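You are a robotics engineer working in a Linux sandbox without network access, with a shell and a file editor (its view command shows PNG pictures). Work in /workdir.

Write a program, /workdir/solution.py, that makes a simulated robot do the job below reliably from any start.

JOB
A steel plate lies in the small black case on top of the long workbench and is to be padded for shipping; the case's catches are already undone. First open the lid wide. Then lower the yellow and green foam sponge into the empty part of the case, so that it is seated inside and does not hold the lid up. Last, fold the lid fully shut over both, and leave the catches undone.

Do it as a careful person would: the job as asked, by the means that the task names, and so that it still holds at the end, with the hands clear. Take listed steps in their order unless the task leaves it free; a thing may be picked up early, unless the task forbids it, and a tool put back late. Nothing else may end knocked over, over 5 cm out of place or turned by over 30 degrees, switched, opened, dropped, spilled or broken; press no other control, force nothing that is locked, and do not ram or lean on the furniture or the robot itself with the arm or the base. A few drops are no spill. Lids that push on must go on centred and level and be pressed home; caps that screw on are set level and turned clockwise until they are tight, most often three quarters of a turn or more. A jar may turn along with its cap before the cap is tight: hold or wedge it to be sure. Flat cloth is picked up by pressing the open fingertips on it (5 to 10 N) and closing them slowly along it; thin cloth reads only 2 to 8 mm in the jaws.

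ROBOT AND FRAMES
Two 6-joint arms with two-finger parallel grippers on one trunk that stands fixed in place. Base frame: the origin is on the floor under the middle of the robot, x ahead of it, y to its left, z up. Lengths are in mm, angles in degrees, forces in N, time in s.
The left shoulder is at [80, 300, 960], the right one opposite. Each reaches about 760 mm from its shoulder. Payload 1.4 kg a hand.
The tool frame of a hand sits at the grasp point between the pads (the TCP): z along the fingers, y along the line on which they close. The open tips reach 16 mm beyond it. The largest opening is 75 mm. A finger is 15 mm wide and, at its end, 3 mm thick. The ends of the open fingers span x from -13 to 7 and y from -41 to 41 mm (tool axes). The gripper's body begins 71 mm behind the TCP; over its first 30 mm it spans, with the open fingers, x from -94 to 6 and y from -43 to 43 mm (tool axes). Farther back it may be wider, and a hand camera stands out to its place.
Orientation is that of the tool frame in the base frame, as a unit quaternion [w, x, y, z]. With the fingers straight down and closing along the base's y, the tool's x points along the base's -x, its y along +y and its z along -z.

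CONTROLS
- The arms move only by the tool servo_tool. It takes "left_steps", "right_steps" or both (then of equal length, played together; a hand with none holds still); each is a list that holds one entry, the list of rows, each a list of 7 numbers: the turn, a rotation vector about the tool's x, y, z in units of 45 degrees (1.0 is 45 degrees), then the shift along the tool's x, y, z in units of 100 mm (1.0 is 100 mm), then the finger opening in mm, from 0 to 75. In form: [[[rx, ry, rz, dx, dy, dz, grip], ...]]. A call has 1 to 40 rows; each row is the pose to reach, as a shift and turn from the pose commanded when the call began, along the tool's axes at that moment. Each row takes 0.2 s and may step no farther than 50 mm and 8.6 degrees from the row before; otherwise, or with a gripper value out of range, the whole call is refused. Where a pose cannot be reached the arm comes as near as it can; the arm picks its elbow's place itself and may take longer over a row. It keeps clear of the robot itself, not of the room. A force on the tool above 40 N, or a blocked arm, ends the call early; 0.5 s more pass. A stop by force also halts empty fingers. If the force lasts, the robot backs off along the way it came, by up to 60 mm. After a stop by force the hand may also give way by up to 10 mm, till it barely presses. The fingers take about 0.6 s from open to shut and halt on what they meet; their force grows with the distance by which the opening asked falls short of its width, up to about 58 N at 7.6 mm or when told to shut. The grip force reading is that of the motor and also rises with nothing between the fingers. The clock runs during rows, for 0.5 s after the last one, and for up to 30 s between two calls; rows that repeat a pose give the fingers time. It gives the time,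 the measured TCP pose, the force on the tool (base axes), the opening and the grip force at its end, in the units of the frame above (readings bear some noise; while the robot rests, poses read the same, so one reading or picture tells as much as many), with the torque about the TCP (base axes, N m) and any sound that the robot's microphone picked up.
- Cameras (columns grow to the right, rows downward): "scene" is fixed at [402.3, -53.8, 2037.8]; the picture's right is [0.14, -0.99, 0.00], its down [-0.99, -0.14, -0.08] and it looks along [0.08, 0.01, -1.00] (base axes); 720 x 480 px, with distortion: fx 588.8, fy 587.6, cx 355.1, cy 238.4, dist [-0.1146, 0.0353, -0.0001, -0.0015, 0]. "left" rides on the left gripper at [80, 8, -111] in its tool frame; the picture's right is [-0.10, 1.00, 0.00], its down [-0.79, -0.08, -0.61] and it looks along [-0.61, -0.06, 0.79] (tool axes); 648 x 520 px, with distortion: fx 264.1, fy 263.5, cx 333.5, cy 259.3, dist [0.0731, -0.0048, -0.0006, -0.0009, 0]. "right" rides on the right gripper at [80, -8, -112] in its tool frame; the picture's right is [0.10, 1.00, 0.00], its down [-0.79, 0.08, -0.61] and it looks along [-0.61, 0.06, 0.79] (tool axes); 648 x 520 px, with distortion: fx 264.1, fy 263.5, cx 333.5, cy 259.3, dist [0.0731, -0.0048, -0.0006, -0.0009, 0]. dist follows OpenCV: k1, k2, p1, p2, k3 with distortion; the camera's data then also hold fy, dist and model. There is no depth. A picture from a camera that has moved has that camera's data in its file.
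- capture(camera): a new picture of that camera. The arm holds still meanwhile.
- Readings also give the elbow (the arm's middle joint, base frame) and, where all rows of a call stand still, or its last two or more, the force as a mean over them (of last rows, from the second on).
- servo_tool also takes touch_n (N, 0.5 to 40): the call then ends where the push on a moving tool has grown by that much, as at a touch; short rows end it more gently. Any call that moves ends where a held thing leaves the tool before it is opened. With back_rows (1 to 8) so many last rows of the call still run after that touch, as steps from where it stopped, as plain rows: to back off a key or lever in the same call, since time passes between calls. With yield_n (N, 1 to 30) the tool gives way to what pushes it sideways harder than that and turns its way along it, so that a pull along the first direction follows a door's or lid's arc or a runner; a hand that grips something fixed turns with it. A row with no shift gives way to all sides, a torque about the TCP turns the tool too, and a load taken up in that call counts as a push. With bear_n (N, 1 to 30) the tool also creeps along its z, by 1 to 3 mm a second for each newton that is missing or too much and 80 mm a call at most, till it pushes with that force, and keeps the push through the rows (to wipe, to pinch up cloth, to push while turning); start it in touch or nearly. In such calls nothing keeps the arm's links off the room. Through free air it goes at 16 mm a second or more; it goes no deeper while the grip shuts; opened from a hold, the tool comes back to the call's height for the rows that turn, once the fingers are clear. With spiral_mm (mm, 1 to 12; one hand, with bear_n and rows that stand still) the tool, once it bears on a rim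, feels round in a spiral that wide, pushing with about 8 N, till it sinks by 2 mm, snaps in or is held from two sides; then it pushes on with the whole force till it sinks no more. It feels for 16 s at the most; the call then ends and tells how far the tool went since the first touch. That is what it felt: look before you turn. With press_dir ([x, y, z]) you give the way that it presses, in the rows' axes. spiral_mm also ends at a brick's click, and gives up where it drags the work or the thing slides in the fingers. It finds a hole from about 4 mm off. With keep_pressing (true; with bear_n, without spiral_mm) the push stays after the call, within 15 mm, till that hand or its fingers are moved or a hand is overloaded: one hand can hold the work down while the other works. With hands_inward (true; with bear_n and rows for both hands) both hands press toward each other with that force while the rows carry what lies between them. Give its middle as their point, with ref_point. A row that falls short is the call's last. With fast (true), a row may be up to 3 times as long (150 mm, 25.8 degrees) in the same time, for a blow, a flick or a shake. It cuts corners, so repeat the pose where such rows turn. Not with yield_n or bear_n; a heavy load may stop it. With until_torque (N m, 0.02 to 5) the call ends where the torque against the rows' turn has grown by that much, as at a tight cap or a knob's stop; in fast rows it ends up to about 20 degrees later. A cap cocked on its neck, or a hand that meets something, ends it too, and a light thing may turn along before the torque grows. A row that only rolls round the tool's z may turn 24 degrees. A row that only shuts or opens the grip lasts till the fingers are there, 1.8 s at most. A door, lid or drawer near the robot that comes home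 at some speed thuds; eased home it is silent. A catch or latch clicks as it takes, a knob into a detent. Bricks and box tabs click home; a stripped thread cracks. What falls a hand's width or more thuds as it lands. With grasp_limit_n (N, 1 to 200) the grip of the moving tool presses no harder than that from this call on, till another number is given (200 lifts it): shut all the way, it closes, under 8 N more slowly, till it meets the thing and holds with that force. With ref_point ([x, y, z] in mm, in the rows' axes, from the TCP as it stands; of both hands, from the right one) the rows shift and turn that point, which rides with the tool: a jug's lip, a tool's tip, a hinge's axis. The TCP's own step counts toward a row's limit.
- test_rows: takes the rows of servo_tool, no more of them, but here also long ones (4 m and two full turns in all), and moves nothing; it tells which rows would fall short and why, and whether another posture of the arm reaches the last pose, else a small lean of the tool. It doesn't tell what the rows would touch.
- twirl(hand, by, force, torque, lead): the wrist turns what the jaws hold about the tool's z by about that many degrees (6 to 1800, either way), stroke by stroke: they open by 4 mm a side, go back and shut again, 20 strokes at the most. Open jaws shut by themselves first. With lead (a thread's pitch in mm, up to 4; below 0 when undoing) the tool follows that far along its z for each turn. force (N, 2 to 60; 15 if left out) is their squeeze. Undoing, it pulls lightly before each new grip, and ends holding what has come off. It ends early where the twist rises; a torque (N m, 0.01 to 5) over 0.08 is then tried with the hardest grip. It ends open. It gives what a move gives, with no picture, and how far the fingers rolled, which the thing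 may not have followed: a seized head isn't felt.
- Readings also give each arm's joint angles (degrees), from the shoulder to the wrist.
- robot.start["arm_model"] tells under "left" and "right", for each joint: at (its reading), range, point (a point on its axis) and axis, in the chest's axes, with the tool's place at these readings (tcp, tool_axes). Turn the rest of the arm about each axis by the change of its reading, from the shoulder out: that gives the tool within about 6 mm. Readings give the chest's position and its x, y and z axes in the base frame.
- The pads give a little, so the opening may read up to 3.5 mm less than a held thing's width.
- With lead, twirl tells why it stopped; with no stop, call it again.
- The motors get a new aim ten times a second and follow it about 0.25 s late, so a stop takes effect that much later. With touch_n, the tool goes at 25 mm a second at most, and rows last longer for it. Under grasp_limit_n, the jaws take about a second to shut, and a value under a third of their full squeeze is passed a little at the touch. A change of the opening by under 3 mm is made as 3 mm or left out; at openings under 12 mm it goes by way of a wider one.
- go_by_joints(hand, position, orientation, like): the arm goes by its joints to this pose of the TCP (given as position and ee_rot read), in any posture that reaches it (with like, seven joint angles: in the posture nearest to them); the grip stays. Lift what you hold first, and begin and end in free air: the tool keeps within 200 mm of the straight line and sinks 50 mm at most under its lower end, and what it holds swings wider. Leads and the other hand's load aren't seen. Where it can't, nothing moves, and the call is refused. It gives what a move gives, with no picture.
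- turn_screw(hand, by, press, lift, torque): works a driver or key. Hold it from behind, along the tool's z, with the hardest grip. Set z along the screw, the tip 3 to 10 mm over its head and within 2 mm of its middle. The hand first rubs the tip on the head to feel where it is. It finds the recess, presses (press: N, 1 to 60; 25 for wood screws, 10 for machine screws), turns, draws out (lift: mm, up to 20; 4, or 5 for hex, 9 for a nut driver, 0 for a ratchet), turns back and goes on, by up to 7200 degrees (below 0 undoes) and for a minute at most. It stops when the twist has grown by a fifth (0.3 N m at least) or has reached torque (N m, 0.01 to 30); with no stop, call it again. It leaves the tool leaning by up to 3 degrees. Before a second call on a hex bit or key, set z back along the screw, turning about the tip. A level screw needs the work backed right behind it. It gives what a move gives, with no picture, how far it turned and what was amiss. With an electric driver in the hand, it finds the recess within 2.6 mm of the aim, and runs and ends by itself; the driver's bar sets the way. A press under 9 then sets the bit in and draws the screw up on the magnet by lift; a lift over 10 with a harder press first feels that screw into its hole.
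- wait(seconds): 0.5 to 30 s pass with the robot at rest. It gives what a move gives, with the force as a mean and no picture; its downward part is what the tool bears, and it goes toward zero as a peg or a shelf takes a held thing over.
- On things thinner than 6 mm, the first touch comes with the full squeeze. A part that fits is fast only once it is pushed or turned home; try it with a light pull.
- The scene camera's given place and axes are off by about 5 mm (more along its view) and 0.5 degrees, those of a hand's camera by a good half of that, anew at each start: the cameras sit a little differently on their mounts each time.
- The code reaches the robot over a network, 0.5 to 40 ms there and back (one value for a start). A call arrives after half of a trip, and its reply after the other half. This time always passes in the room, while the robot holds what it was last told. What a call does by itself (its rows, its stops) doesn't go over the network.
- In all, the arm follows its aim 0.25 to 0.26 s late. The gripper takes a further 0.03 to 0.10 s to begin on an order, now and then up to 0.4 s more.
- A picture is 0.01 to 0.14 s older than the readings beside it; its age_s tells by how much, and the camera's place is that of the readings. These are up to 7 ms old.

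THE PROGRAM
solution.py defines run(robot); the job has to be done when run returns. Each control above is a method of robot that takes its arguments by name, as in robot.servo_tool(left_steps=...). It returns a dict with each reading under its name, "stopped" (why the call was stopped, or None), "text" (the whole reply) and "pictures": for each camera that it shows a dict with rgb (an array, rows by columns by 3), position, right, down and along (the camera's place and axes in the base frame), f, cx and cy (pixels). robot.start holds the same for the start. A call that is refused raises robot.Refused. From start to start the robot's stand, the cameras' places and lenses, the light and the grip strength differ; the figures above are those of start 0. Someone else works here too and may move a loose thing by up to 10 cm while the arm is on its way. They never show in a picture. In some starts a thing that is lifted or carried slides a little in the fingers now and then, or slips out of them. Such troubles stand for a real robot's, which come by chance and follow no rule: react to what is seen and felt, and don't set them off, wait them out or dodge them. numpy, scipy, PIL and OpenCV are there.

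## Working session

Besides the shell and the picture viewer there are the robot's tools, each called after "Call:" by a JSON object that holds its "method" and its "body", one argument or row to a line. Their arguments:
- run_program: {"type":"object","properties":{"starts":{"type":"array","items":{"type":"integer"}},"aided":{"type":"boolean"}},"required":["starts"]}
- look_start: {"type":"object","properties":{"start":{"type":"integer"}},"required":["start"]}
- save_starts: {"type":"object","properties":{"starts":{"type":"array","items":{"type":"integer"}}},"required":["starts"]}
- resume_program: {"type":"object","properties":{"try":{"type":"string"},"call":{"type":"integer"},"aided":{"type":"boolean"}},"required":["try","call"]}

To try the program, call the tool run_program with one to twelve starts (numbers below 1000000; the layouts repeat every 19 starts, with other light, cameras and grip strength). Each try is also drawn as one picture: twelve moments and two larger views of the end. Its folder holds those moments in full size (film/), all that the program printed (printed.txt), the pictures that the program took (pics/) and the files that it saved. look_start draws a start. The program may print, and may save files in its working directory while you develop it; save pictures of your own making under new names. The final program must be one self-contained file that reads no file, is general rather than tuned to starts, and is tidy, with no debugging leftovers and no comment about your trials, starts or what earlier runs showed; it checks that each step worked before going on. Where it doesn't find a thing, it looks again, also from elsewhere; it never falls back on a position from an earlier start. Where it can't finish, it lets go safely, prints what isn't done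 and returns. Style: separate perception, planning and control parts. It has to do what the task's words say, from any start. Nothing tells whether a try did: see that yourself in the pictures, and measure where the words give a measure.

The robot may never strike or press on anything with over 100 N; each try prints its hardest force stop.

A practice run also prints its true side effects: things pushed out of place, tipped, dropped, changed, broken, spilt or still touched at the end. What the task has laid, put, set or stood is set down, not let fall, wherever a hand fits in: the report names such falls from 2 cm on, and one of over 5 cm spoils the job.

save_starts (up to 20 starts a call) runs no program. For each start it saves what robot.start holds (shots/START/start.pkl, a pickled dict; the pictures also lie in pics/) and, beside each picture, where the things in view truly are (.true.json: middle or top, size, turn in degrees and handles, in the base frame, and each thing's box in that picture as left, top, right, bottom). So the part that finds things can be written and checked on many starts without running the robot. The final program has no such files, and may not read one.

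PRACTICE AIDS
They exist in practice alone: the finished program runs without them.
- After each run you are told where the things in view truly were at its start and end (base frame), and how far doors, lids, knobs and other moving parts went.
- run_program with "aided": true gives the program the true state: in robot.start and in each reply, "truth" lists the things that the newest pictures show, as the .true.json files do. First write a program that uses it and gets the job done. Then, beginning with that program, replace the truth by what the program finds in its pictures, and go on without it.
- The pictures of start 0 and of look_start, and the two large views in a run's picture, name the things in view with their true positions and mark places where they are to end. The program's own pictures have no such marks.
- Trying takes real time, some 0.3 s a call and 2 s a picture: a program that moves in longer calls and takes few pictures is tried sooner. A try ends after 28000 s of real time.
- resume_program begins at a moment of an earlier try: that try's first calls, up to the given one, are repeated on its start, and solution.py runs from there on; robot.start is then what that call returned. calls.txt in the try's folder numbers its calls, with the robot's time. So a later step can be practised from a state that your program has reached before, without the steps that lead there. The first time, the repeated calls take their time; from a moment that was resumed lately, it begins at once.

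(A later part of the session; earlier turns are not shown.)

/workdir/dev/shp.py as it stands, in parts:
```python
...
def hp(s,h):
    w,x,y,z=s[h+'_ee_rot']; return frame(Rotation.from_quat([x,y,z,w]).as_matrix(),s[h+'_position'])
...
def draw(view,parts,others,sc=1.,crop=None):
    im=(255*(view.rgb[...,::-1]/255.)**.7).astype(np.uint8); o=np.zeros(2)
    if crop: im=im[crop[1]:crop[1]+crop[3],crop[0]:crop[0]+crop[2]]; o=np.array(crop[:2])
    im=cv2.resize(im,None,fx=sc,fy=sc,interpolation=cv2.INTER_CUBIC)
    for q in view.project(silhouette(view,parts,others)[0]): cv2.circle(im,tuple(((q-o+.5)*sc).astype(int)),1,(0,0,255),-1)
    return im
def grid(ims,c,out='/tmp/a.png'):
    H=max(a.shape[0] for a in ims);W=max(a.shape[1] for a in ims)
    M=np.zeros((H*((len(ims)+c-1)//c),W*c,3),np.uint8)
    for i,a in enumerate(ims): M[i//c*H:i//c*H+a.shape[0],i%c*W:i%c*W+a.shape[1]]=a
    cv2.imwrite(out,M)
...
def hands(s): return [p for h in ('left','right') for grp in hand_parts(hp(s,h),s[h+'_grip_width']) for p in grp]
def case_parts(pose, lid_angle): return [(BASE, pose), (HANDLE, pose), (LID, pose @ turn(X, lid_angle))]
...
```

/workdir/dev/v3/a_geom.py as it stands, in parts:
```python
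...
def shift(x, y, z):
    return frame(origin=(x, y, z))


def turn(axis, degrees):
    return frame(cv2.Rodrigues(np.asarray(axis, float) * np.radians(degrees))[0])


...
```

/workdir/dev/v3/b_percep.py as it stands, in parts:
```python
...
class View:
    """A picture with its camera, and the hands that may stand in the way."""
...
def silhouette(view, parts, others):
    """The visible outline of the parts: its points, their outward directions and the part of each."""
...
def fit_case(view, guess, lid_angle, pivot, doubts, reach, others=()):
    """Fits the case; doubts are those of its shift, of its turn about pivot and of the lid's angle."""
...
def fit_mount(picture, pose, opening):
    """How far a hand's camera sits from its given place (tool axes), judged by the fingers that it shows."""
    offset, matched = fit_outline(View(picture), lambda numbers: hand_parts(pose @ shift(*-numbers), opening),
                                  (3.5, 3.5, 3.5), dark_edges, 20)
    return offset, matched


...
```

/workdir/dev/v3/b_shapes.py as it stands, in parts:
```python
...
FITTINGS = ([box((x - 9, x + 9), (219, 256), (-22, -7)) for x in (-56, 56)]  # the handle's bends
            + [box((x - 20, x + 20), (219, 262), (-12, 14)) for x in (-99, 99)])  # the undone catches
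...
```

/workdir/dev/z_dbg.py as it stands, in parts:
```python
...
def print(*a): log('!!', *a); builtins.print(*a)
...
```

```bash
cd /workdir; cat dev/e_job.py; cat dev/mkd.sh; cat dev/sum.sh
```

```text
# ======================================================================================
# The job
# ======================================================================================


class Job:
    """The steps of the job. Each hand's readings are off in their own way, so each goes by its own camera."""

    def __init__(self, robot):
        self.rig = Rig(robot)
        self.left, self.right = self.rig.arms["left"], self.rig.arms["right"]
        self.case = None
        self.low_error = self.high_error = np.eye(4)  # from the surveyed case to where the right hand finds it
        self.lid_open = self.seated = self.done = False
        self.nudges, self.variations = 0, {}

    def advance(self):
        """Looks at how things stand and takes the step that is due."""
        scene = self.survey()
        self.case, self.lid_open = scene.case, scene.is_open
        if scene.is_open:
            overhang = find_overhang(scene, 3 if self.nudges < 3 else -4)
            self.seated = is_in_case(scene) and not overhang
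        if self.seated:
            if scene.is_open:
                self.shut_lid()
            self.confirm_shut()
        elif not scene.is_open:
            self.open_lid()
        elif is_in_case(scene):
            self.nudge_sponge(scene, overhang)
        else:
            self.bed_sponge(scene)

    def vary(self, name, *values):
        """The next of these values in turn, so that a step that failed is not repeated just as it was."""
        return next(self.variations.setdefault(name, cycle(values)))

    def unfinished(self):
        return ", ".join(step for step, done in (("opening the lid", self.lid_open or self.seated),
                                                 ("seating the sponge", self.seated),
                                                 ("shutting the lid", self.done)) if not done)

    # ---- Looking ----

    def prepare(self):
        for arm in (self.left, self.right):
            arm.camera_offset(self.rig.robot.start["pictures"][arm.side])
            arm.park(back=0)
            self.rig.view(arm.side)

    def survey(self):
        """The scene from the fixed camera or, failing that, from a hand held high."""
        scene = read_scene(self.rig.view("scene"), self.case)
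        for arm in (self.left, self.right):
            if scene is None:
                self.clear_hands()
                arm.move(LOOKOUTS[arm.side])
                scene = read_scene(self.rig.view("scene"), self.case) or read_scene(self.rig.view(arm.side), self.case)
                arm.move(PARKED[arm.side])
        expect(scene, "the case, the plate or the sponge is not to be seen")
        return scene

    def sight_case(self, arm, guess, *lid_angles, lid_doubt=0.01, others=()):
        """The case and its lid's angle as this hand's camera shows them."""
        fit = track_case(self.rig.view(arm.side), guess, lid_angles, arm.pose[:3, 3], lid_doubt, others)
        expect(fit, f"the {arm.side} hand doesn't see the case where it should be")
        return fit.case, fit.lid_angle

    def sight_from_side(self):
        """Brings the right hand beside the lowered lid; returns the case and the lid's angle as seen from there."""
        beside = fork_pose(self.case, 15, -50)
        if norm(self.right.command[:3, 3] - beside[:3, 3]) > 80:
            self.right.move(self.case @ shift(-250, 150, 110) @ aim(0, 80, -90), grip=FORK_WIDE)
        self.right.move(beside, grip=FORK_WIDE, step=15)
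        return self.sight_case(self.right, self.case, 0, 8, lid_doubt=4)

    def clear_hands(self):
        self.left.park()
        self.right.park()

    # ---- The lid ----

    def prise_lid(self):
        """Slides a left fingertip up the front wall till it catches the lid's edge, and lifts that a little."""
        left = self.left
        start = self.vary("fingertip's height", -8, -14, -4)
        left.move(self.case @ shift(0, 285, 80) @ aim(-90, 45), grip=HOOK_OPENING)
        case, _ = self.sight_case(left, self.case, 0)
        left.move(hook_pose(case, 255, 70), hook_pose(case, 235, 25), step=15)
        case, _ = self.sight_case(left, case, 0)
        left.move(hook_pose(case, 229, start + 12), step=6)
        left.glide(hook_pose(case, 226, start))

        def pressed(y, z, angle, inward, upward):
            force = (case @ turn(X, angle))[:3, :3] @ (0, -inward, upward)
            return left.pushing(hook_pose(case, y, z, angle), force, HOOK_TIP)

        left.move(pressed(DEPTH, start, 0, 2, 0), pressed(DEPTH, start, 0, 4, 0), step=3)
        left.move(*[pressed(DEPTH, z, 0, 4, 1.5) for z in np.arange(start, 8, 2)], step=3)
        left.move(*[pressed(DEPTH - 3, 0, angle, 4, 2) for angle in range(2, 16)], step=5)
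        _, y, z = apply(inverse(case) @ left.pose, HOOK_TIP)
        return case, heading((y, z))

    def fork_lid(self, case, angle):
        """Slides the right fingers loosely over the side of the raised lid; returns the case and the lid's angle."""
        right = self.right
        for depth in (-12, FORK_DEPTH):
            case, angle = self.sight_case(right, case, angle, 0, lid_doubt=5)
            expect(angle > 10, "the lid is not raised")
            right.glide(fork_pose(case, angle, depth), within=3)
        right.set_grip(FORK_NARROW)
        return case, angle

    def swing_lid(self, case, start, ends):
        """Carries the forked lid along its arc, checking at each of the ends that it has come along."""
        right = self.right
        for end in ends:
            right.move(*fork_arc(case, start, end), step=10)
            fit = track_case(self.rig.view("right"), case, (end, 0, LID_WIDE_OPEN), right.pose[:3, 3], 5)
            if fit:
                expect(abs(fit.lid_angle - end) < 12, "the lid has left the fingers")
                case = fit.case
            start = end
        return case

    def open_lid(self):
        left, right = self.left, self.right
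        case, _ = self.sight_from_side()
        hooked_case, angle = self.prise_lid()
        case, angle = self.fork_lid(case, angle)
        self.low_error = case @ inverse(self.case)
        left.move(hook_pose(hooked_case, 240, 50), hook_pose(hooked_case, 290, 80), step=10)
        left.move(PARKED["left"], grip=FULL_OPENING)
        case = self.swing_lid(case, angle, (50, 85))
        self.high_error = case @ inverse(self.case)
        right.move(*fork_arc(case, 85, LID_WIDE_OPEN + 1), step=5)
        right.set_grip(FORK_WIDE)
        right.move(fork_pose(case, LID_WIDE_OPEN, -55), step=10)

    def shut_lid(self):
        right = self.right
        case = self.high_error @ self.case
        aside = shift(0, self.vary("viewpoint", 0, 25, -25), 0)
        right.move(fork_pose(case, LID_WIDE_OPEN, -55) @ aside, grip=FORK_WIDE)
        case, angle = self.fork_lid(case, LID_WIDE_OPEN)
        self.swing_lid(case, angle, (75, 45))
        case = self.low_error @ self.case
        right.move(*fork_arc(case, 45, 14), step=10)
        right.move(raised(fork_pose(case, 0, 22, FORK_NARROW / 2), 22), step=4)
        right.settle(36)
        right.move(shift(*case[:3, :3] @ (-32, 0, 0)) @ right.command, step=2)
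        right.move(fork_pose(case, 10, -50), step=10, grip=FORK_WIDE)

    def confirm_shut(self):
        """Measures the gap under the lid from the side, and clears the hands."""
        _, angle = self.sight_from_side()
        self.seated = angle < 2.5
        expect(self.seated, "something holds the lid up")
        self.clear_hands()
        self.done = not self.survey().is_open

    # ---- The sponge ----

    def bed_sponge(self, scene):
        left = self.left
        transfer = self.reach_sponge(scene)
        left.set_grip(0, rest=5, grasp_limit_n=10)
        taken_from = left.command
        try:
            self.lay_sponge(transfer)
        except Trouble:
            left.set_grip(0, rest=5)
            if left.opening > 12:
                left.move(raised(left.command, 15), raised(taken_from, CARRY_HEIGHT + 15), taken_from, step=12)
            raise
        finally:
            left.set_grip(FULL_OPENING, rest=2)
        self.leave_sponge()

    def leave_sponge(self):
        left = self.left
        left.move(hover(left.command, 15, 30), hover(left.command, 50, 60), step=8)
        left.move(hover(left.command, 100, 20), PARKED["left"], grip=FULL_OPENING)

    def reach_sponge(self, scene):
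        """Sets the open left hand round the sponge, looking again on the way, since it may be moved meanwhile."""
        left = self.left
        sponge = rested(scene.sponge, scene)
        for _ in range(3):
            transfer = plan_transfer(left.chain, scene._replace(sponge=sponge))
            expect(transfer, "the sponge lies where the hand can't take it")
            left.move(hover(transfer.sponge @ transfer.grip, 60, 70), grip=FULL_OPENING)
            sponge = find_sponge(self.rig.view("left"), transfer.sponge[:3, 3], 160,
                                 scene.case[2, 3] + np.array([-55, 45]), (15, 15, 15, 10, 10, 10), (0, -25, 25))
            expect(sponge is not None, "the sponge is no longer where it was")
            if sponge[:3, 0] @ transfer.sponge[:3, 0] < 0:
                sponge = sponge @ turn(Z, 180)
            change = inverse(transfer.sponge) @ sponge
            if norm(change[:2, 3]) < 30 and norm(turn_vector(change)) < 12:
                break
        for back, up, tries in ((15, 36, 1), (6, 23, 1), (2, 11, 1), (0, 0, 2)):
            left.glide(hover(sponge @ transfer.grip, back, up), within=3, tries=tries)
            sponge, matched = fit_sponge(self.rig.view("left"), sponge, (8, 8, 6, 2, 2, 4), 20)
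            expect(matched > POOR, "the sponge has moved under the hand")
        return transfer._replace(sponge=sponge, grip=inverse(sponge) @ left.pose)

    def lay_sponge(self, transfer):
        """Carries the held sponge low over the front wall and lowers it onto its bed."""
        left = self.left
        held = inverse(transfer.grip)

        def sight_held():
            view = self.rig.view("left")
            pixel = held_patch(view, left.pose @ held)
            expect(pixel is not None and left.opening > 12, "the sponge is not in the hand")
            return view, left.pose[:3, :3].T @ view.ray(pixel) * norm((left.pose @ held)[:3, 3] - view.eye)

        def carrying(case, place, up, pitch=CARRY_PITCH, slid=np.zeros(3)):
            return case @ raised(place, up) @ turn(Y, -pitch) @ transfer.grip @ shift(*-slid)

        _, gripped = sight_held()
        outside = frame(transfer.bed[:3, :3], (-20, 335, transfer.bed[2, 3]))
        start = carrying(self.case, outside, CARRY_HEIGHT + 10)
        left.move(raised(left.command, max(25, start[2, 3] - left.command[2, 3])), step=8)
        left.move(start, step=12, swing=4)
        view, seen = sight_held()
        case, _ = self.sight_case(left, self.case, LID_WIDE_OPEN, others=[(SPONGE, left.pose @ held)])
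        left.glide(carrying(case, shift(0, -10, 0) @ outside, CARRY_HEIGHT, slid=seen - gripped), within=3)
        left.glide(carrying(case, shift(0, -160, 0) @ outside, CARRY_HEIGHT, slid=seen - gripped), step=10, tries=1)
        left.glide(carrying(case, transfer.bed, CARRY_HEIGHT, slid=seen - gripped), step=10, within=3)
        view, seen = sight_held()
        left.glide(carrying(case, transfer.bed, 20, CARRY_PITCH / 2, seen - gripped), step=6, tries=1)
        left.glide(carrying(case, transfer.bed, -5, 0, seen - gripped), step=4, tries=1)

    def nudge_sponge(self, scene, overhang):
        """Pushes a sponge that has caught on a wall or on the plate into the empty part."""
        left = self.left
        self.nudges += 1
        case, way = self.case, plan_nudge(left.chain, scene, overhang)
        expect(way, "the sponge has caught where the hand can't push it")
        above, beside, *stroke = way
        for viewpoint in (shift(0, 300, 70) @ aim(-90, 45), above):
            left.move(case @ viewpoint, grip=NUDGE_OPENING)
            sponge = case @ inverse(scene.case) @ scene.sponge
            case, _ = self.sight_case(left, case, LID_WIDE_OPEN, others=[(SPONGE, sponge)])
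        left.glide(case @ above, within=3)
        left.glide(case @ beside, within=3)
        for pose in stroke:
            left.glide(case @ pose, step=4, tries=1)
        self.leave_sponge()


def run(robot):
    job = Job(robot)
    job.prepare()
    for _ in range(14):
        try:
            job.advance()
        except Trouble as trouble:
            print(f"Starting the step over: {trouble}.")
            job.clear_hands()
        if job.done:
            return
    job.clear_hands()
    print(f"Not done: {job.unfinished()}.")
#!/bin/bash
cd /workdir/dev; ./mk.sh a_geom.py b_shapes.py b_percep.py c_plan.py c_chain.py d_ctrl.py e_job.py "$@"
#!/bin/bash
# usage: sum.sh RUN  : events and weakest matches of each start
for d in /workdir/runs/$1_start*; do echo "== $(basename $d) minm $(grep -E 'track_case|follow_case|find_case' $d/log.txt | grep -oE ' m [0-9.]+' | cut -c4- | sort -n | head -3 | tr '\n' ' ') $(grep is_in_case $d/log.txt | tail -1) held $(grep held_patch $d/log.txt | cut -c15- | tr -d '\n')"; grep -E '!!|None$' $d/log.txt | cut -c1-${2:-170} | uniq | head -${3:-8}; done
```

```bash
cd /workdir; dev/sum.sh 029 150 4; cat dev/shp.py | head -80; cat dev/w4.py; ls runs/029_start215443/pics | tail -12; cat runs/029_start215443/printed.txt | tail -5
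```

```text
== 029_start104729 minm 0.80 0.88 0.92      is_in_case True at [-63.2 135.5 -16.9] None held  [334.7 214.4] [333.7 208.6] [332.5 210. ]
    is_in_case True at [-63.2 135.5 -16.9] None
== 029_start16180 minm 0.90 0.92 0.92      is_in_case True at [-65.7 133.6 -16.9] None held  [321.3 226.3] [318.6 222.7] [318.8 223.8]
    is_in_case True at [-65.7 133.6 -16.9] None
== 029_start215443 minm 0.90 0.91 0.93      is_in_case True at [-60.3 136.6 -16.9] None held  [328. 212.] [326.9 210.1] [326.5 210.5]
    is_in_case True at [-60.3 136.6 -16.9] None
!! Starting the step over: the lid has left the fingers.
!! #76 heard thud
== 029_start27182 minm 0.86 0.90 0.91      is_in_case True at [-62.8 136.7 -16.9] None held  [336.1 208.9] [333.3 202. ] [333.6 204. ]
    is_in_case True at [-62.8 136.7 -16.9] None
== 029_start326011 minm 0.90 0.92 0.93      is_in_case True at [-57.2 141.6 -16.9] None held  [332.2 212.9] [330.9 206.5] [330.4 208.5]
    is_in_case True at [-57.2 141.6 -16.9] None
== 029_start38411 minm 0.82 0.91 0.91      is_in_case True at [-58.9 133.3 -16.9] None held  [328.3 208.3] [326.3 202.1] [326.3 203. ]
    is_in_case True at [-58.9 133.3 -16.9] None
== 029_start49157 minm 0.91 0.91 0.93      is_in_case True at [-53.2 137.3 -16.9] None held  [330.4 214.6] [328.9 209.7] [328.7 210.6]
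    is_in_case True at [-53.2 137.3 -16.9] None
== 029_start5003 minm 0.89 0.90 0.92      is_in_case True at [-67.8 130.7 -16.9] None held  [330.1 219.9] [328.2 213.7] [327.9 215. ]
    is_in_case True at [-67.8 130.7 -16.9] None
== 029_start60221 minm 0.88 0.88 0.90      is_in_case True at [-56.9 139.9 -16.9] None held  [331.1 216.5] [328.8 211.5] [328.7 212.3]
    is_in_case True at [-56.9 139.9 -16.9] None
== 029_start71993 minm 0.90 0.91 0.92      is_in_case True at [-61.4 134.9 -16.9] None held  [333.1 221.1] [331.5 216.9] [331.1 217.1]
    is_in_case True at [-61.4 134.9 -16.9] None
== 029_start82519 minm 0.89 0.90 0.90      is_in_case True at [-61.8 136.2 -16.9] None held  [331.9 215.3] [330.7 212.2] [330.5 212.3]
    is_in_case True at [-61.8 136.2 -16.9] None
== 029_start93701 minm 0.87 0.91 0.92      is_in_case True at [-63.5 133.3 -16.9] None held  [327.3 217.2] [324.7 210.1] [325.  211.3]
    is_in_case True at [-63.5 133.3 -16.9] None
for f in ('a_geom.py','b_shapes.py','b_percep.py'): exec(open('/workdir/dev/'+f).read())
import pickle, time, glob
from scipy.optimize import least_squares
from scipy.sparse import lil_matrix
np.set_printoptions(precision=2, suppress=True, linewidth=170)
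def hp(s,h):
    w,x,y,z=s[h+'_ee_rot']; return frame(Rotation.from_quat([x,y,z,w]).as_matrix(),s[h+'_position'])
def edge_pts(view,parts,others,edges,reach=3):
    points,normals,owners=silhouette(view,parts,others)
    px=view.project(points); out=view.project(points+.5*normals)-px; out/=norm(out,axis=1,keepdims=True)
    off=np.arange(-reach-1.5,reach+1.6,.5); E=edges(view,px[:,None]+off[:,None]*out[:,None]); off=off[3:-3]
    k=E.argmax(1); q=E.max(1); ok=(q>.25)&(k>0)&(k<len(off)-1)
    i=np.arange(len(k))[ok]; k=k[ok]; a,b,c=E[i,k-1],E[i,k],E[i,k+1]
    r=off[k]+.25*(a-c)/np.minimum(a-2*b+c,-1e-6)
    uv=px[ok]+r[:,None]*out[ok]
    K=np.array([[view.focal[0],0,view.centre[0]],[0,view.focal[1],view.centre[1]],[0,0,1]])
    xy=cv2.undistortPointsIter(uv[:,None],K,view.distortion,None,None,(3,30,1e-8))[:,0]
    return np.c_[xy,np.ones(len(xy))],uv,owners[ok],points[ok]
def sdist(view,corners,rays):
    # signed angular distance (px) of rays from the cone round the corners (camera frame)
    L=apply(inverse(view.pose),corners); L/=norm(L,axis=1,keepdims=True)
    h=ConvexHull(np.vstack([L,[0,0,0]])); pl=h.equations[(h.simplices==len(L)).any(1),:3]
    return ((rays/norm(rays,axis=1,keepdims=True))@pl.T).max(1)*view.focal[0]
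def solve(obs,corners_fn,p0,psig,nsig):
    # obs: (view,rays,owners,ctx,n0); corners_fn(p,ctx,n)->list of corner arrays
    k=len(p0); m=len(obs[0][4])
    def f(x):
        r=[(x[:k]-p0)/psig]
        for i,(v,rays,own,ctx,n0) in enumerate(obs):
            n=x[k+i*m:k+i*m+m]; C=corners_fn(x[:k],ctx,n); d=np.zeros(len(rays))
            for j,c in enumerate(C):
                if (own==j).any(): d[own==j]=sdist(v,c,rays[own==j])
            r+=[np.sign(d)*np.sqrt(np.log1p((d/.7)**2))*.6,n/(nsig(ctx) if callable(nsig) else nsig)]
        return np.concatenate(r)
    x0=np.concatenate([p0]+[o[4] for o in obs]); S=lil_matrix((len(f(x0)),len(x0)),dtype=int); S[:,:k]=1; a=k
    for i,o in enumerate(obs): b=a+len(o[1])+m; S[a:b,k+i*m:k+i*m+m]=1; a=b
    from scipy.optimize._numdiff import approx_derivative
    def jac(x): return approx_derivative(f,x,'2-point',abs_step=.02,sparsity=S).toarray()
    r=least_squares(f,x0,jac,max_nfev=15)
    print('cost',round(r.cost,1),'n',len(r.fun))
    return r.x[:k],r.x[k:].reshape(-1,m)
def draw(view,parts,others,sc=1.,crop=None):
    im=(255*(view.rgb[...,::-1]/255.)**.7).astype(np.uint8); o=np.zeros(2)
    if crop: im=im[crop[1]:crop[1]+crop[3],crop[0]:crop[0]+crop[2]]; o=np.array(crop[:2])
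    im=cv2.resize(im,None,fx=sc,fy=sc,interpolation=cv2.INTER_CUBIC)
    for q in view.project(silhouette(view,parts,others)[0]): cv2.circle(im,tuple(((q-o+.5)*sc).astype(int)),1,(0,0,255),-1)
    return im
def grid(ims,c,out='/tmp/a.png'):
    H=max(a.shape[0] for a in ims);W=max(a.shape[1] for a in ims)
    M=np.zeros((H*((len(ims)+c-1)//c),W*c,3),np.uint8)
    for i,a in enumerate(ims): M[i//c*H:i//c*H+a.shape[0],i%c*W:i%c*W+a.shape[1]]=a
    cv2.imwrite(out,M)
def mount_of(n,h):
    s=pickle.load(open(f'/workdir/shots/{n}/start.pkl','rb')); return fit_mount(s['pictures'][h],hp(s,h),s[h+'_grip_width'])
def hands(s): return [p for h in ('left','right') for grp in hand_parts(hp(s,h),s[h+'_grip_width']) for p in grp]
def case_parts(pose, lid_angle): return [(BASE, pose), (HANDLE, pose), (LID, pose @ turn(X, lid_angle))]
def things(s):
    T=s['truth']; T=T['things'] if isinstance(T,dict) else T
    return {t['name']:t for t in T}
exec(open('/workdir/dev/shp.py').read())
import sys
ims=[]
d=sys.argv[1]; C=shift(582,-117,958)@turn(Z,28)
for n in sys.argv[2:]:
    s=pickle.load(open(f'{d}/snap{int(n):03d}_right.pkl','rb')); cam='right'
    s0=pickle.load(open(sorted(glob.glob(d+'/snap*_right.pkl'))[0],'rb'))
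    off=hp(s,cam)[:3,:3]@fit_mount(s0['pictures'][cam],hp(s0,cam),s0[cam+'_grip_width'])[0]
    v=View(s['pictures'][cam],hands(s),off,False); piv=hp(s,cam)[:3,3]
    fits=[]
    for o in np.vstack([np.zeros(3), np.eye(3), -np.eye(3)])*16:
        c,a,m=fit_case(v,shift(*o)@C,105,piv,(18,18,12,4,4,4,.01),55); fits.append(fit_case(v,c,a,piv,(5,5,5,1.5,1.5,1.5,5),10))
    c,a,m=max(fits,key=lambda f:f[2]); print(n,[(int(f[1]),round(float(f[2]),2)) for f in fits],apply(inverse(c),piv))
    ims.append(draw(v,case_parts(c,a),[(x,c) for x in FITTINGS]+[(HINGE,c@turn(X,a))],1.3))
grid(ims,2)
083_right.json
083_right.png
088_right.json
088_right.png
091_right.json
091_right.png
094_scene.json
094_scene.png
097_right.json
097_right.png
101_scene.json
101_scene.png
Starting the step over: the lid has left the fingers.
```

```bash
cd /workdir; cat dev/b_percep.py
```

```text
# ======================================================================================
# Perception
# ======================================================================================

Scene = namedtuple("Scene", "case is_open span sponge")  # span: the empty part of the case, along its hinge
CaseFit = namedtuple("CaseFit", "case lid_angle matched")
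GOOD, FAIR, POOR = 0.88, 0.75, 0.6  # shares of an outline that are matched


def greenness(rgb):
    """A map that is 0.5 to 1.5 on the sponge's green and yellow and about 0 on wood, steel, plastic and shadow."""
    excess = np.log(cv2.GaussianBlur(rgb.astype(np.float32), (0, 0), 0.8) + 25) @ np.float32([-2, 4, -2])
    return excess - np.median(excess[::4, ::4])


class View:
    """A picture with its camera, and the hands that may stand in the way."""

    def __init__(self, picture, hands=(), offset=0, fixed=True):
        self.rgb, self.hands = picture["rgb"], hands
        self.slant_doubt = 0.01 if fixed else 4.0
        axes = np.transpose([picture["right"], picture["down"], picture["along"]])
        self.pose = frame(Rotation.from_matrix(axes).as_matrix(), picture["position"] + offset)
        self.eye = self.pose[:3, 3]
        self.focal = np.array([picture["f"], picture.get("fy", picture["f"])])
        self.centre = np.array([picture["cx"], picture["cy"]])
        self.distortion = np.array(picture.get("dist", np.zeros(5)), float)
        self.tones = cv2.GaussianBlur(np.log(self.rgb.astype(np.float32) + 12), (0, 0), 0.7)
        self.green = greenness(self.rgb)

    def project(self, points):
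        local = apply(inverse(self.pose), points)
        x, y = np.moveaxis(local[..., :2] / np.maximum(local[..., 2:], 1e-3), -1, 0)
        k1, k2, p1, p2, k3 = self.distortion
        r2 = np.minimum(x * x + y * y, 4.0)
        gain = 1 + r2 * (k1 + r2 * (k2 + r2 * k3))
        return self.centre + self.focal * np.stack([x * gain + 2 * p1 * x * y + p2 * (r2 + 2 * x * x),
                                                    y * gain + 2 * p2 * x * y + p1 * (r2 + 2 * y * y)], -1)

    def ray(self, pixel):
        matrix = np.array([[self.focal[0], 0, self.centre[0]], [0, self.focal[1], self.centre[1]], [0, 0, 1]])
        x, y = cv2.undistortPoints(np.array([[pixel]], float), matrix, self.distortion)[0, 0]
        return self.pose[:3, :3] @ unit((x, y, 1))

    def draw(self, solid, pose):
        mask = np.zeros(self.rgb.shape[:2], np.uint8)
        corners = np.clip(self.project(apply(pose, solid.corners)), -3000, 3000)
        return cv2.fillConvexPoly(mask, cv2.convexHull(np.int32(corners.round())), 1) > 0

    def shows(self, points):
        """For each point, whether it lies in the picture and clear of the hands."""
        pixels = self.project(points)
        seen = ((pixels > 6) & (pixels < np.array(self.rgb.shape[1::-1]) - 7)).all(-1)
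        for solid, pose in self.hands:
            seen &= ~solid.covers(pose, self.eye, points, 2.5)
        return seen

    @staticmethod
    def sample(image, pixels):
        pixels = np.clip(pixels, -1e4, 1e4).astype(np.float32)
        return cv2.remap(image, pixels[..., 0], pixels[..., 1], cv2.INTER_LINEAR, borderMode=cv2.BORDER_REPLICATE)


def dark_edges(view, pixels):
    """How much each place on these outward lines looks like the end of something black."""
    tones = view.sample(view.tones, pixels)
    change = tones[:, 6:] - tones[:, :-6]
    brighter = change.mean(2)
    return np.maximum(brighter, 0) + norm(change - brighter[..., None], axis=2) * (brighter > -0.15)


def silhouette(view, parts, others):
    """The visible outline of the parts: its points, their outward directions and the part of each."""
    found = []
    for index, (solid, pose) in enumerate(parts):
        points, normals = solid.outline(pose, view.eye, 5 / view.focal[0])
        seen = view.shows(points)
        for other, place in parts[:index] + parts[index + 1:]:
            seen &= ~other.covers(place, view.eye, points + 1.5 * normals)
        for other, place in others:
            seen &= ~other.covers(place, view.eye, points, 1.5)
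        found.append((points[seen], normals[seen], np.full(seen.sum(), index)))
    return [np.concatenate(column) for column in zip(*found)]


def fit_outline(view, model, doubts, edges, reach):
    """Adjusts the numbers that model(numbers) -> (parts, things in the way) takes till its outline lies on the edges.

    doubts are their expected sizes, reach is the first search distance in pixels.
    Returns the numbers and the share of the outline that was matched.
    """
    doubts = np.array(doubts, float)
    numbers, matched = np.zeros(len(doubts)), 0.0
    for reach in np.geomspace(reach, 2, 8).round():
        parts, others = model(numbers)
        points, normals, owners = silhouette(view, parts, others)
        if len(points) < 12:
            return numbers, 0.0
        pixels = view.project(points)
        outward = view.project(points + 0.5 * normals) - pixels
        outward /= norm(outward, axis=1, keepdims=True) + 1e-9
        offsets = np.arange(-reach - 1.5, reach + 1.6, 0.5)
        strengths = edges(view, pixels[:, None] + offsets[:, None] * outward[:, None])
        offsets = offsets[3:-3]
        best = np.argmax(np.minimum(strengths, 0.7 + 0.2 * strengths) * np.exp(-0.3 * (offsets / reach) ** 2), 1)
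        misses, strength = offsets[best], strengths[np.arange(len(best)), best]

        jacobian = np.zeros((len(points), len(numbers)))
        for column, nudge in enumerate(0.1 * np.eye(len(numbers))):
            for index, ((_, before), (_, after)) in enumerate(zip(parts, model(numbers + nudge)[0])):
                own = owners == index
                moved = view.project(apply(after @ inverse(before), points[own])) - pixels[own]
                jacobian[own, column] = (moved * outward[own]).sum(1) / 0.1

        step = np.zeros(len(numbers))
        for scale in np.geomspace(reach, max(0.8, reach / 8), 8):
            weights = (np.clip(strength / 0.4, 0, 1) / (1 + ((misses - jacobian @ step) / scale) ** 2)) ** 2
            weights /= 4 * max(1, scale) ** 2
            step = np.linalg.solve(jacobian.T @ (jacobian * weights[:, None]) + np.diag(doubts ** -2),
                                   jacobian.T @ (weights * misses) - numbers / doubts ** 2)
        numbers = numbers + step
        matched = np.mean((abs(misses - jacobian @ step) < 1.5) & (strength > 0.2))
    return numbers, matched


def nudged(pose, numbers, pivot):
    """The pose shifted by the first three numbers and turned about pivot by the next three."""
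    return shift(*(pivot + numbers[:3])) @ turn(numbers[3:6], 1) @ shift(*-pivot) @ pose


def fit_case(view, guess, lid_angle, pivot, doubts, reach, others=()):
    """Fits the case; doubts are those of its shift, of its turn about pivot and of the lid's angle."""
    def model(numbers):
        pose = nudged(guess, numbers, pivot)
        lid = pose @ turn(X, lid_angle + numbers[6])
        return [(BASE, pose), (HANDLE, pose), (LID, lid)], [*((part, pose) for part in FITTINGS), (HINGE, lid), *others]

    numbers, matched = fit_outline(view, model, doubts, dark_edges, reach)
    return CaseFit(nudged(guess, numbers, pivot), lid_angle + numbers[6], matched)


def first_good(fits, least):
    """The first fit of the case that matches well, else the best if that matches better than least, else None."""
    best = None
    for fit in fits:
        if fit.matched > GOOD:
            return fit
        if fit.matched > (best.matched if best else least):
            best = fit
    return best


def track_case(view, guess, lid_angles, hand, lid_doubt, others=()):
    """The case as a hand's camera shows it from close by, with the lid near one of the given angles, or None."""
    def fits():
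        fine = (5, 5, 5, 1.5, 1.5, 1.5, lid_doubt)
        for angle in lid_angles:
            yield fit_case(view, guess, angle, hand, fine, 16, others)
        for offset, angle in product(np.vstack([np.zeros(3), np.eye(3), -np.eye(3)]), lid_angles):
            rough = fit_case(view, shift(*16 * offset) @ guess, angle, hand, (18, 18, 12, 4, 4, 4, 0.01), 55, others)
            yield fit_case(view, rough.case, angle, hand, fine, 10, others)

    return first_good(fits(), POOR)


def fit_mount(picture, pose, opening):
    """How far a hand's camera sits from its given place (tool axes), judged by the fingers that it shows."""
    offset, matched = fit_outline(View(picture), lambda numbers: hand_parts(pose @ shift(*-numbers), opening),
                                  (3.5, 3.5, 3.5), dark_edges, 20)
    return offset, matched


def top_view(view, image, pose, xs, ys):
    """The image resampled on a grid in the x-y plane of pose; rows go with y."""
    return view.sample(image, view.project(apply(pose, np.dstack(np.broadcast_arrays(xs, ys[:, None], 0.0)))))


def dark_rectangles(view):
    """Poses on the bench at which something dark of the case's size may lie; the likeliest first."""
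    pitch = 5.0
    xs, ys = np.arange(100, 1000, pitch), np.arange(-700, 700, pitch)
    bench = top_view(view, view.tones.mean(2), shift(0, 0, RIM_HEIGHT - 8), xs, ys)
    grid = np.dstack(np.broadcast_arrays(*np.ogrid[-230:231:pitch, -230:231:pitch][::-1], 0.0))
    yaws, scores = range(0, 180, 6), []
    for yaw in yaws:
        local = apply(turn(Z, -yaw), grid)[..., :2]
        beyond = abs(local) - (HALF_WIDTH, DEPTH / 2)
        contrasts = []
        for axis, sign in ((0, -1), (0, 1), (1, -1), (1, 1)):
            band = (beyond[..., 1 - axis] < -10) & (sign * local[..., axis] > 0) & (abs(beyond[..., axis]) < 36)
            outer, inner = band & (beyond[..., axis] > 6), band & (beyond[..., axis] < 0)
            contrasts.append(cv2.filter2D(bench, -1, np.float32(outer / outer.sum() - inner / inner.sum())))
        scores.append(np.min(contrasts, 0) + np.mean(contrasts, 0))
    scores = np.array(scores)
    for _ in range(4):
        layer, row, column = np.unravel_index(scores.argmax(), scores.shape)
        yield shift(xs[column], ys[row], RIM_HEIGHT) @ turn(Z, yaws[layer])
        scores[:, np.hypot(xs - xs[column], ys[:, None] - ys[row]) < 80] = -np.inf


def empty_span(view, case):
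    """From where to where along the hinge the case shows its black floor rather than the plate; None if it is shut."""
    xs, ys = np.arange(WALL - HALF_WIDTH, HALF_WIDTH - WALL + 1, 2), np.arange(40, 190, 4)
    tones, green = (top_view(view, image, case @ shift(0, 0, PLATE_THICKNESS - INNER_HEIGHT), xs, ys)
                    for image in (view.tones.mean(2), view.green))
    profile = np.ma.median(np.ma.masked_where(green > 0.3, tones), 0).filled(tones.mean())
    steps = [(profile[i:i + 45].mean() - profile[i - 45:i].mean(), i) for i in range(45, len(xs) - 45)]
    rise, edge = max(steps, key=lambda step: abs(step[0]))
    if abs(rise) < 0.35:
        return None
    return (xs[0], xs[edge]) if rise > 0 else (xs[edge], xs[-1])


def fit_standing_case(view, guess):
    """Fits the case, standing near guess, to a picture from above: as open where the plate shows, else as shut."""
    doubts = (15, 15, 15, view.slant_doubt, view.slant_doubt, 5, 0.01)
    fits = [fit_case(view, guess, angle, apply(guess, (0, DEPTH / 2, 0)), doubts, 14) for angle in (0.0, LID_WIDE_OPEN)]
    return max((fit for fit in fits if fit.matched > FAIR and is_open(fit) == bool(empty_span(view, fit.case))),
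               key=lambda fit: fit.matched, default=CaseFit(guess, 0.0, 0.0))


def is_open(fit):
    return bool(fit.lid_angle > LID_WIDE_OPEN / 2)


def find_case(view, last):
    """The case in a picture from above, or None; last is where it was seen before, if it was."""
    def guesses():
        if last is not None:
            yield last
        for middle, flip in product(dark_rectangles(view), (0, 180)):
            yield middle @ turn(Z, flip) @ shift(0, -DEPTH / 2, 0)
        if last is not None:
            for yaw, (x, y) in product((0, -20, 20), sorted(product(range(-105, 106, 35), repeat=2), key=norm)):
                yield last @ shift(x, y + DEPTH / 2, 0) @ turn(Z, yaw) @ shift(0, -DEPTH / 2, 0)

    def handle_tone(case):
        xs, ys = np.arange(-45, 46, 5), np.arange(238, 264, 2)
        return top_view(view, view.tones.mean(2), case @ shift(0, 0, -14), xs, ys).mean(1).min()

    fit = first_good((fit_standing_case(view, guess) for guess in guesses()), FAIR)
    if fit is None or is_open(fit):
        return fit
    return fit._replace(case=min(fit.case, fit.case @ shift(0, DEPTH, 0) @ turn(Z, 180), key=handle_tone))


def levelling(view, case):
    """The correction of the camera's pose that stands the fitted case level on the bench."""
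    upright = shift(*view.eye) @ turn(np.degrees(np.cross(case[:3, 2], Z)), 1) @ shift(*-view.eye)
    middle = apply(upright @ case, (0, DEPTH / 2, 0))
    return shift(*(middle - view.eye) * (RIM_HEIGHT - middle[2]) / (middle - view.eye)[2]) @ upright


def fit_sponge(view, guess, doubts, reach):
    """The sponge's pose and the share of its outline that was matched."""
    drawn = view.draw(SPONGE, guess)
    if not drawn.any():
        return guess, 0.0
    colour = np.clip(view.green / max(0.6, np.percentile(view.green[drawn], 30)), 0, 1)

    def edges(_, pixels):
        level = view.sample(colour, pixels)
        return np.maximum(level[:, :-6] - level[:, 6:], 0)

    def model(numbers):
        return [(SPONGE, nudged(guess, numbers, guess[:3, 3]))], []

    numbers, matched = fit_outline(view, model, doubts, edges, reach)
    return nudged(guess, numbers, guess[:3, 3]), matched


def sponge_patches(view):
    """The masks of the patches that have the sponge's colour."""
    count, labels, stats, _ = cv2.connectedComponentsWithStats(np.uint8(view.green > 0.4))
    return [labels == index for index in range(1, count) if stats[index, cv2.CC_STAT_AREA] > 250]


def centroid(mask):
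    return np.argwhere(mask).mean(0)[::-1]


def cover_patch(view, patch, attitude, heights):
    """The sponge in this attitude, set so that it covers the patch, its middle within heights; and their overlap."""
    pixel = middle = centroid(patch)
    distance = view.focal[0] * np.sqrt(4 * SPONGE_HALF[0] * SPONGE_HALF[1] / patch.sum())
    for _ in range(4):
        ray = view.ray(pixel)
        distance = np.clip(distance, *sorted((np.array(heights) - view.eye[2]) / min(ray[2], -0.01)))
        pose = shift(*view.eye + distance * ray) @ attitude
        drawn = view.draw(SPONGE, pose)
        if distance < 70 or not drawn.any():
            return pose, 0.0
        pixel = pixel + middle - centroid(drawn)
        distance *= np.sqrt(drawn.sum() / patch.sum())
    return pose, (drawn & patch).sum() / (drawn | patch).sum()


def find_sponge(view, near, within, heights, doubts, pitches):
    """The pose of the sponge, its middle within these heights and not far from near, or None."""
    guesses = [cover_patch(view, patch, turn(Z, yaw) @ turn(Y, pitch), heights)
               for patch, yaw, pitch in product(sponge_patches(view), range(0, 180, 15), pitches)]
    guesses = sorted((guess for guess in guesses if guess[1] > 0.5 and norm(guess[0][:2, 3] - near[:2]) < within),
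                     key=lambda guess: -guess[1])
    sponge, matched = max((fit_sponge(view, pose, doubts, reach) for pose, _ in guesses[:6] for reach in (6, 18)),
                          key=lambda fit: fit[1], default=(None, 0))
    return sponge if matched > FAIR else None


def read_scene(view, last_case):
    """What a picture from above shows of the job, or None if something is missing from it."""
    fit = find_case(view, last_case)
    if fit is None:
        return None
    level = levelling(view, fit.case)
    if not is_open(fit):
        return Scene(level @ fit.case, False, None, None)
    heights = fit.case[2, 3] - INNER_HEIGHT + SPONGE_HALF[2] + view.slant_doubt * np.array([-5, 5])
    for pitches, slant in (((0,), view.slant_doubt), ((-25, 25), 15)):
        doubts = (10, 10, 1 + 5 * view.slant_doubt, slant, slant, 10)
        sponge = find_sponge(view, apply(fit.case, (0, DEPTH, 0)), 450, heights, doubts, pitches)
        if sponge is not None:
            return Scene(level @ fit.case, True, empty_span(view, fit.case), level @ sponge)
    return None


def held_patch(view, sponge):
    """The pixel in the middle of the squeezed sponge that the hand holds at about this pose, or None."""
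    drawn = view.draw(SPONGE, sponge)
    patches = [patch for patch in sponge_patches(view) if (patch & drawn).sum() > 0.1 * drawn.sum()]
    return centroid(np.any(patches, 0)) if patches else None
```

```bash
cd /workdir; cat > /tmp/v1.py <<'E'
exec(open('/workdir/dev/shp.py').read())
d='/workdir/runs/029_start215443'
C=shift(582,-117,958)@turn(Z,28)
ims=[]
s0=pickle.load(open(sorted(glob.glob(d+'/snap*_right.pkl'))[0],'rb'))
mo=fit_mount(s0['pictures']['right'],hp(s0,'right'),s0['right_grip_width'])[0]
for n,angs in ((73,(75,)),(75,(45,)),(75,(0,)),(75,(105,))):
    s=pickle.load(open(f'{d}/snap{n:03d}_right.pkl','rb'))
    v=View(s['pictures']['right'],hands(s),hp(s,'right')[:3,:3]@mo,False); piv=hp(s,'right')[:3,3]
    G=shift(-3,-1,4)@C
    f=fit_case(v,G,angs[0],piv,(5,5,5,1.5,1.5,1.5,5),16)
    print(n,angs,f.lid_angle,f.matched, len(silhouette(v,case_parts(f.case,f.lid_angle),[])[0]))
    ims.append(draw(v,case_parts(f.case,f.lid_angle),[(x,f.case) for x in FITTINGS],1.2))
grid(ims,2)
E
python3 /tmp/v1.py
```

```text
73 (75,) 79.44231151791053 0.8888888888888888 81
75 (45,) 44.762757805124444 0.6421052631578947 116
75 (0,) -2.066659796411607 0.5 43
75 (105,) 104.09435970413928 0.25 58
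```

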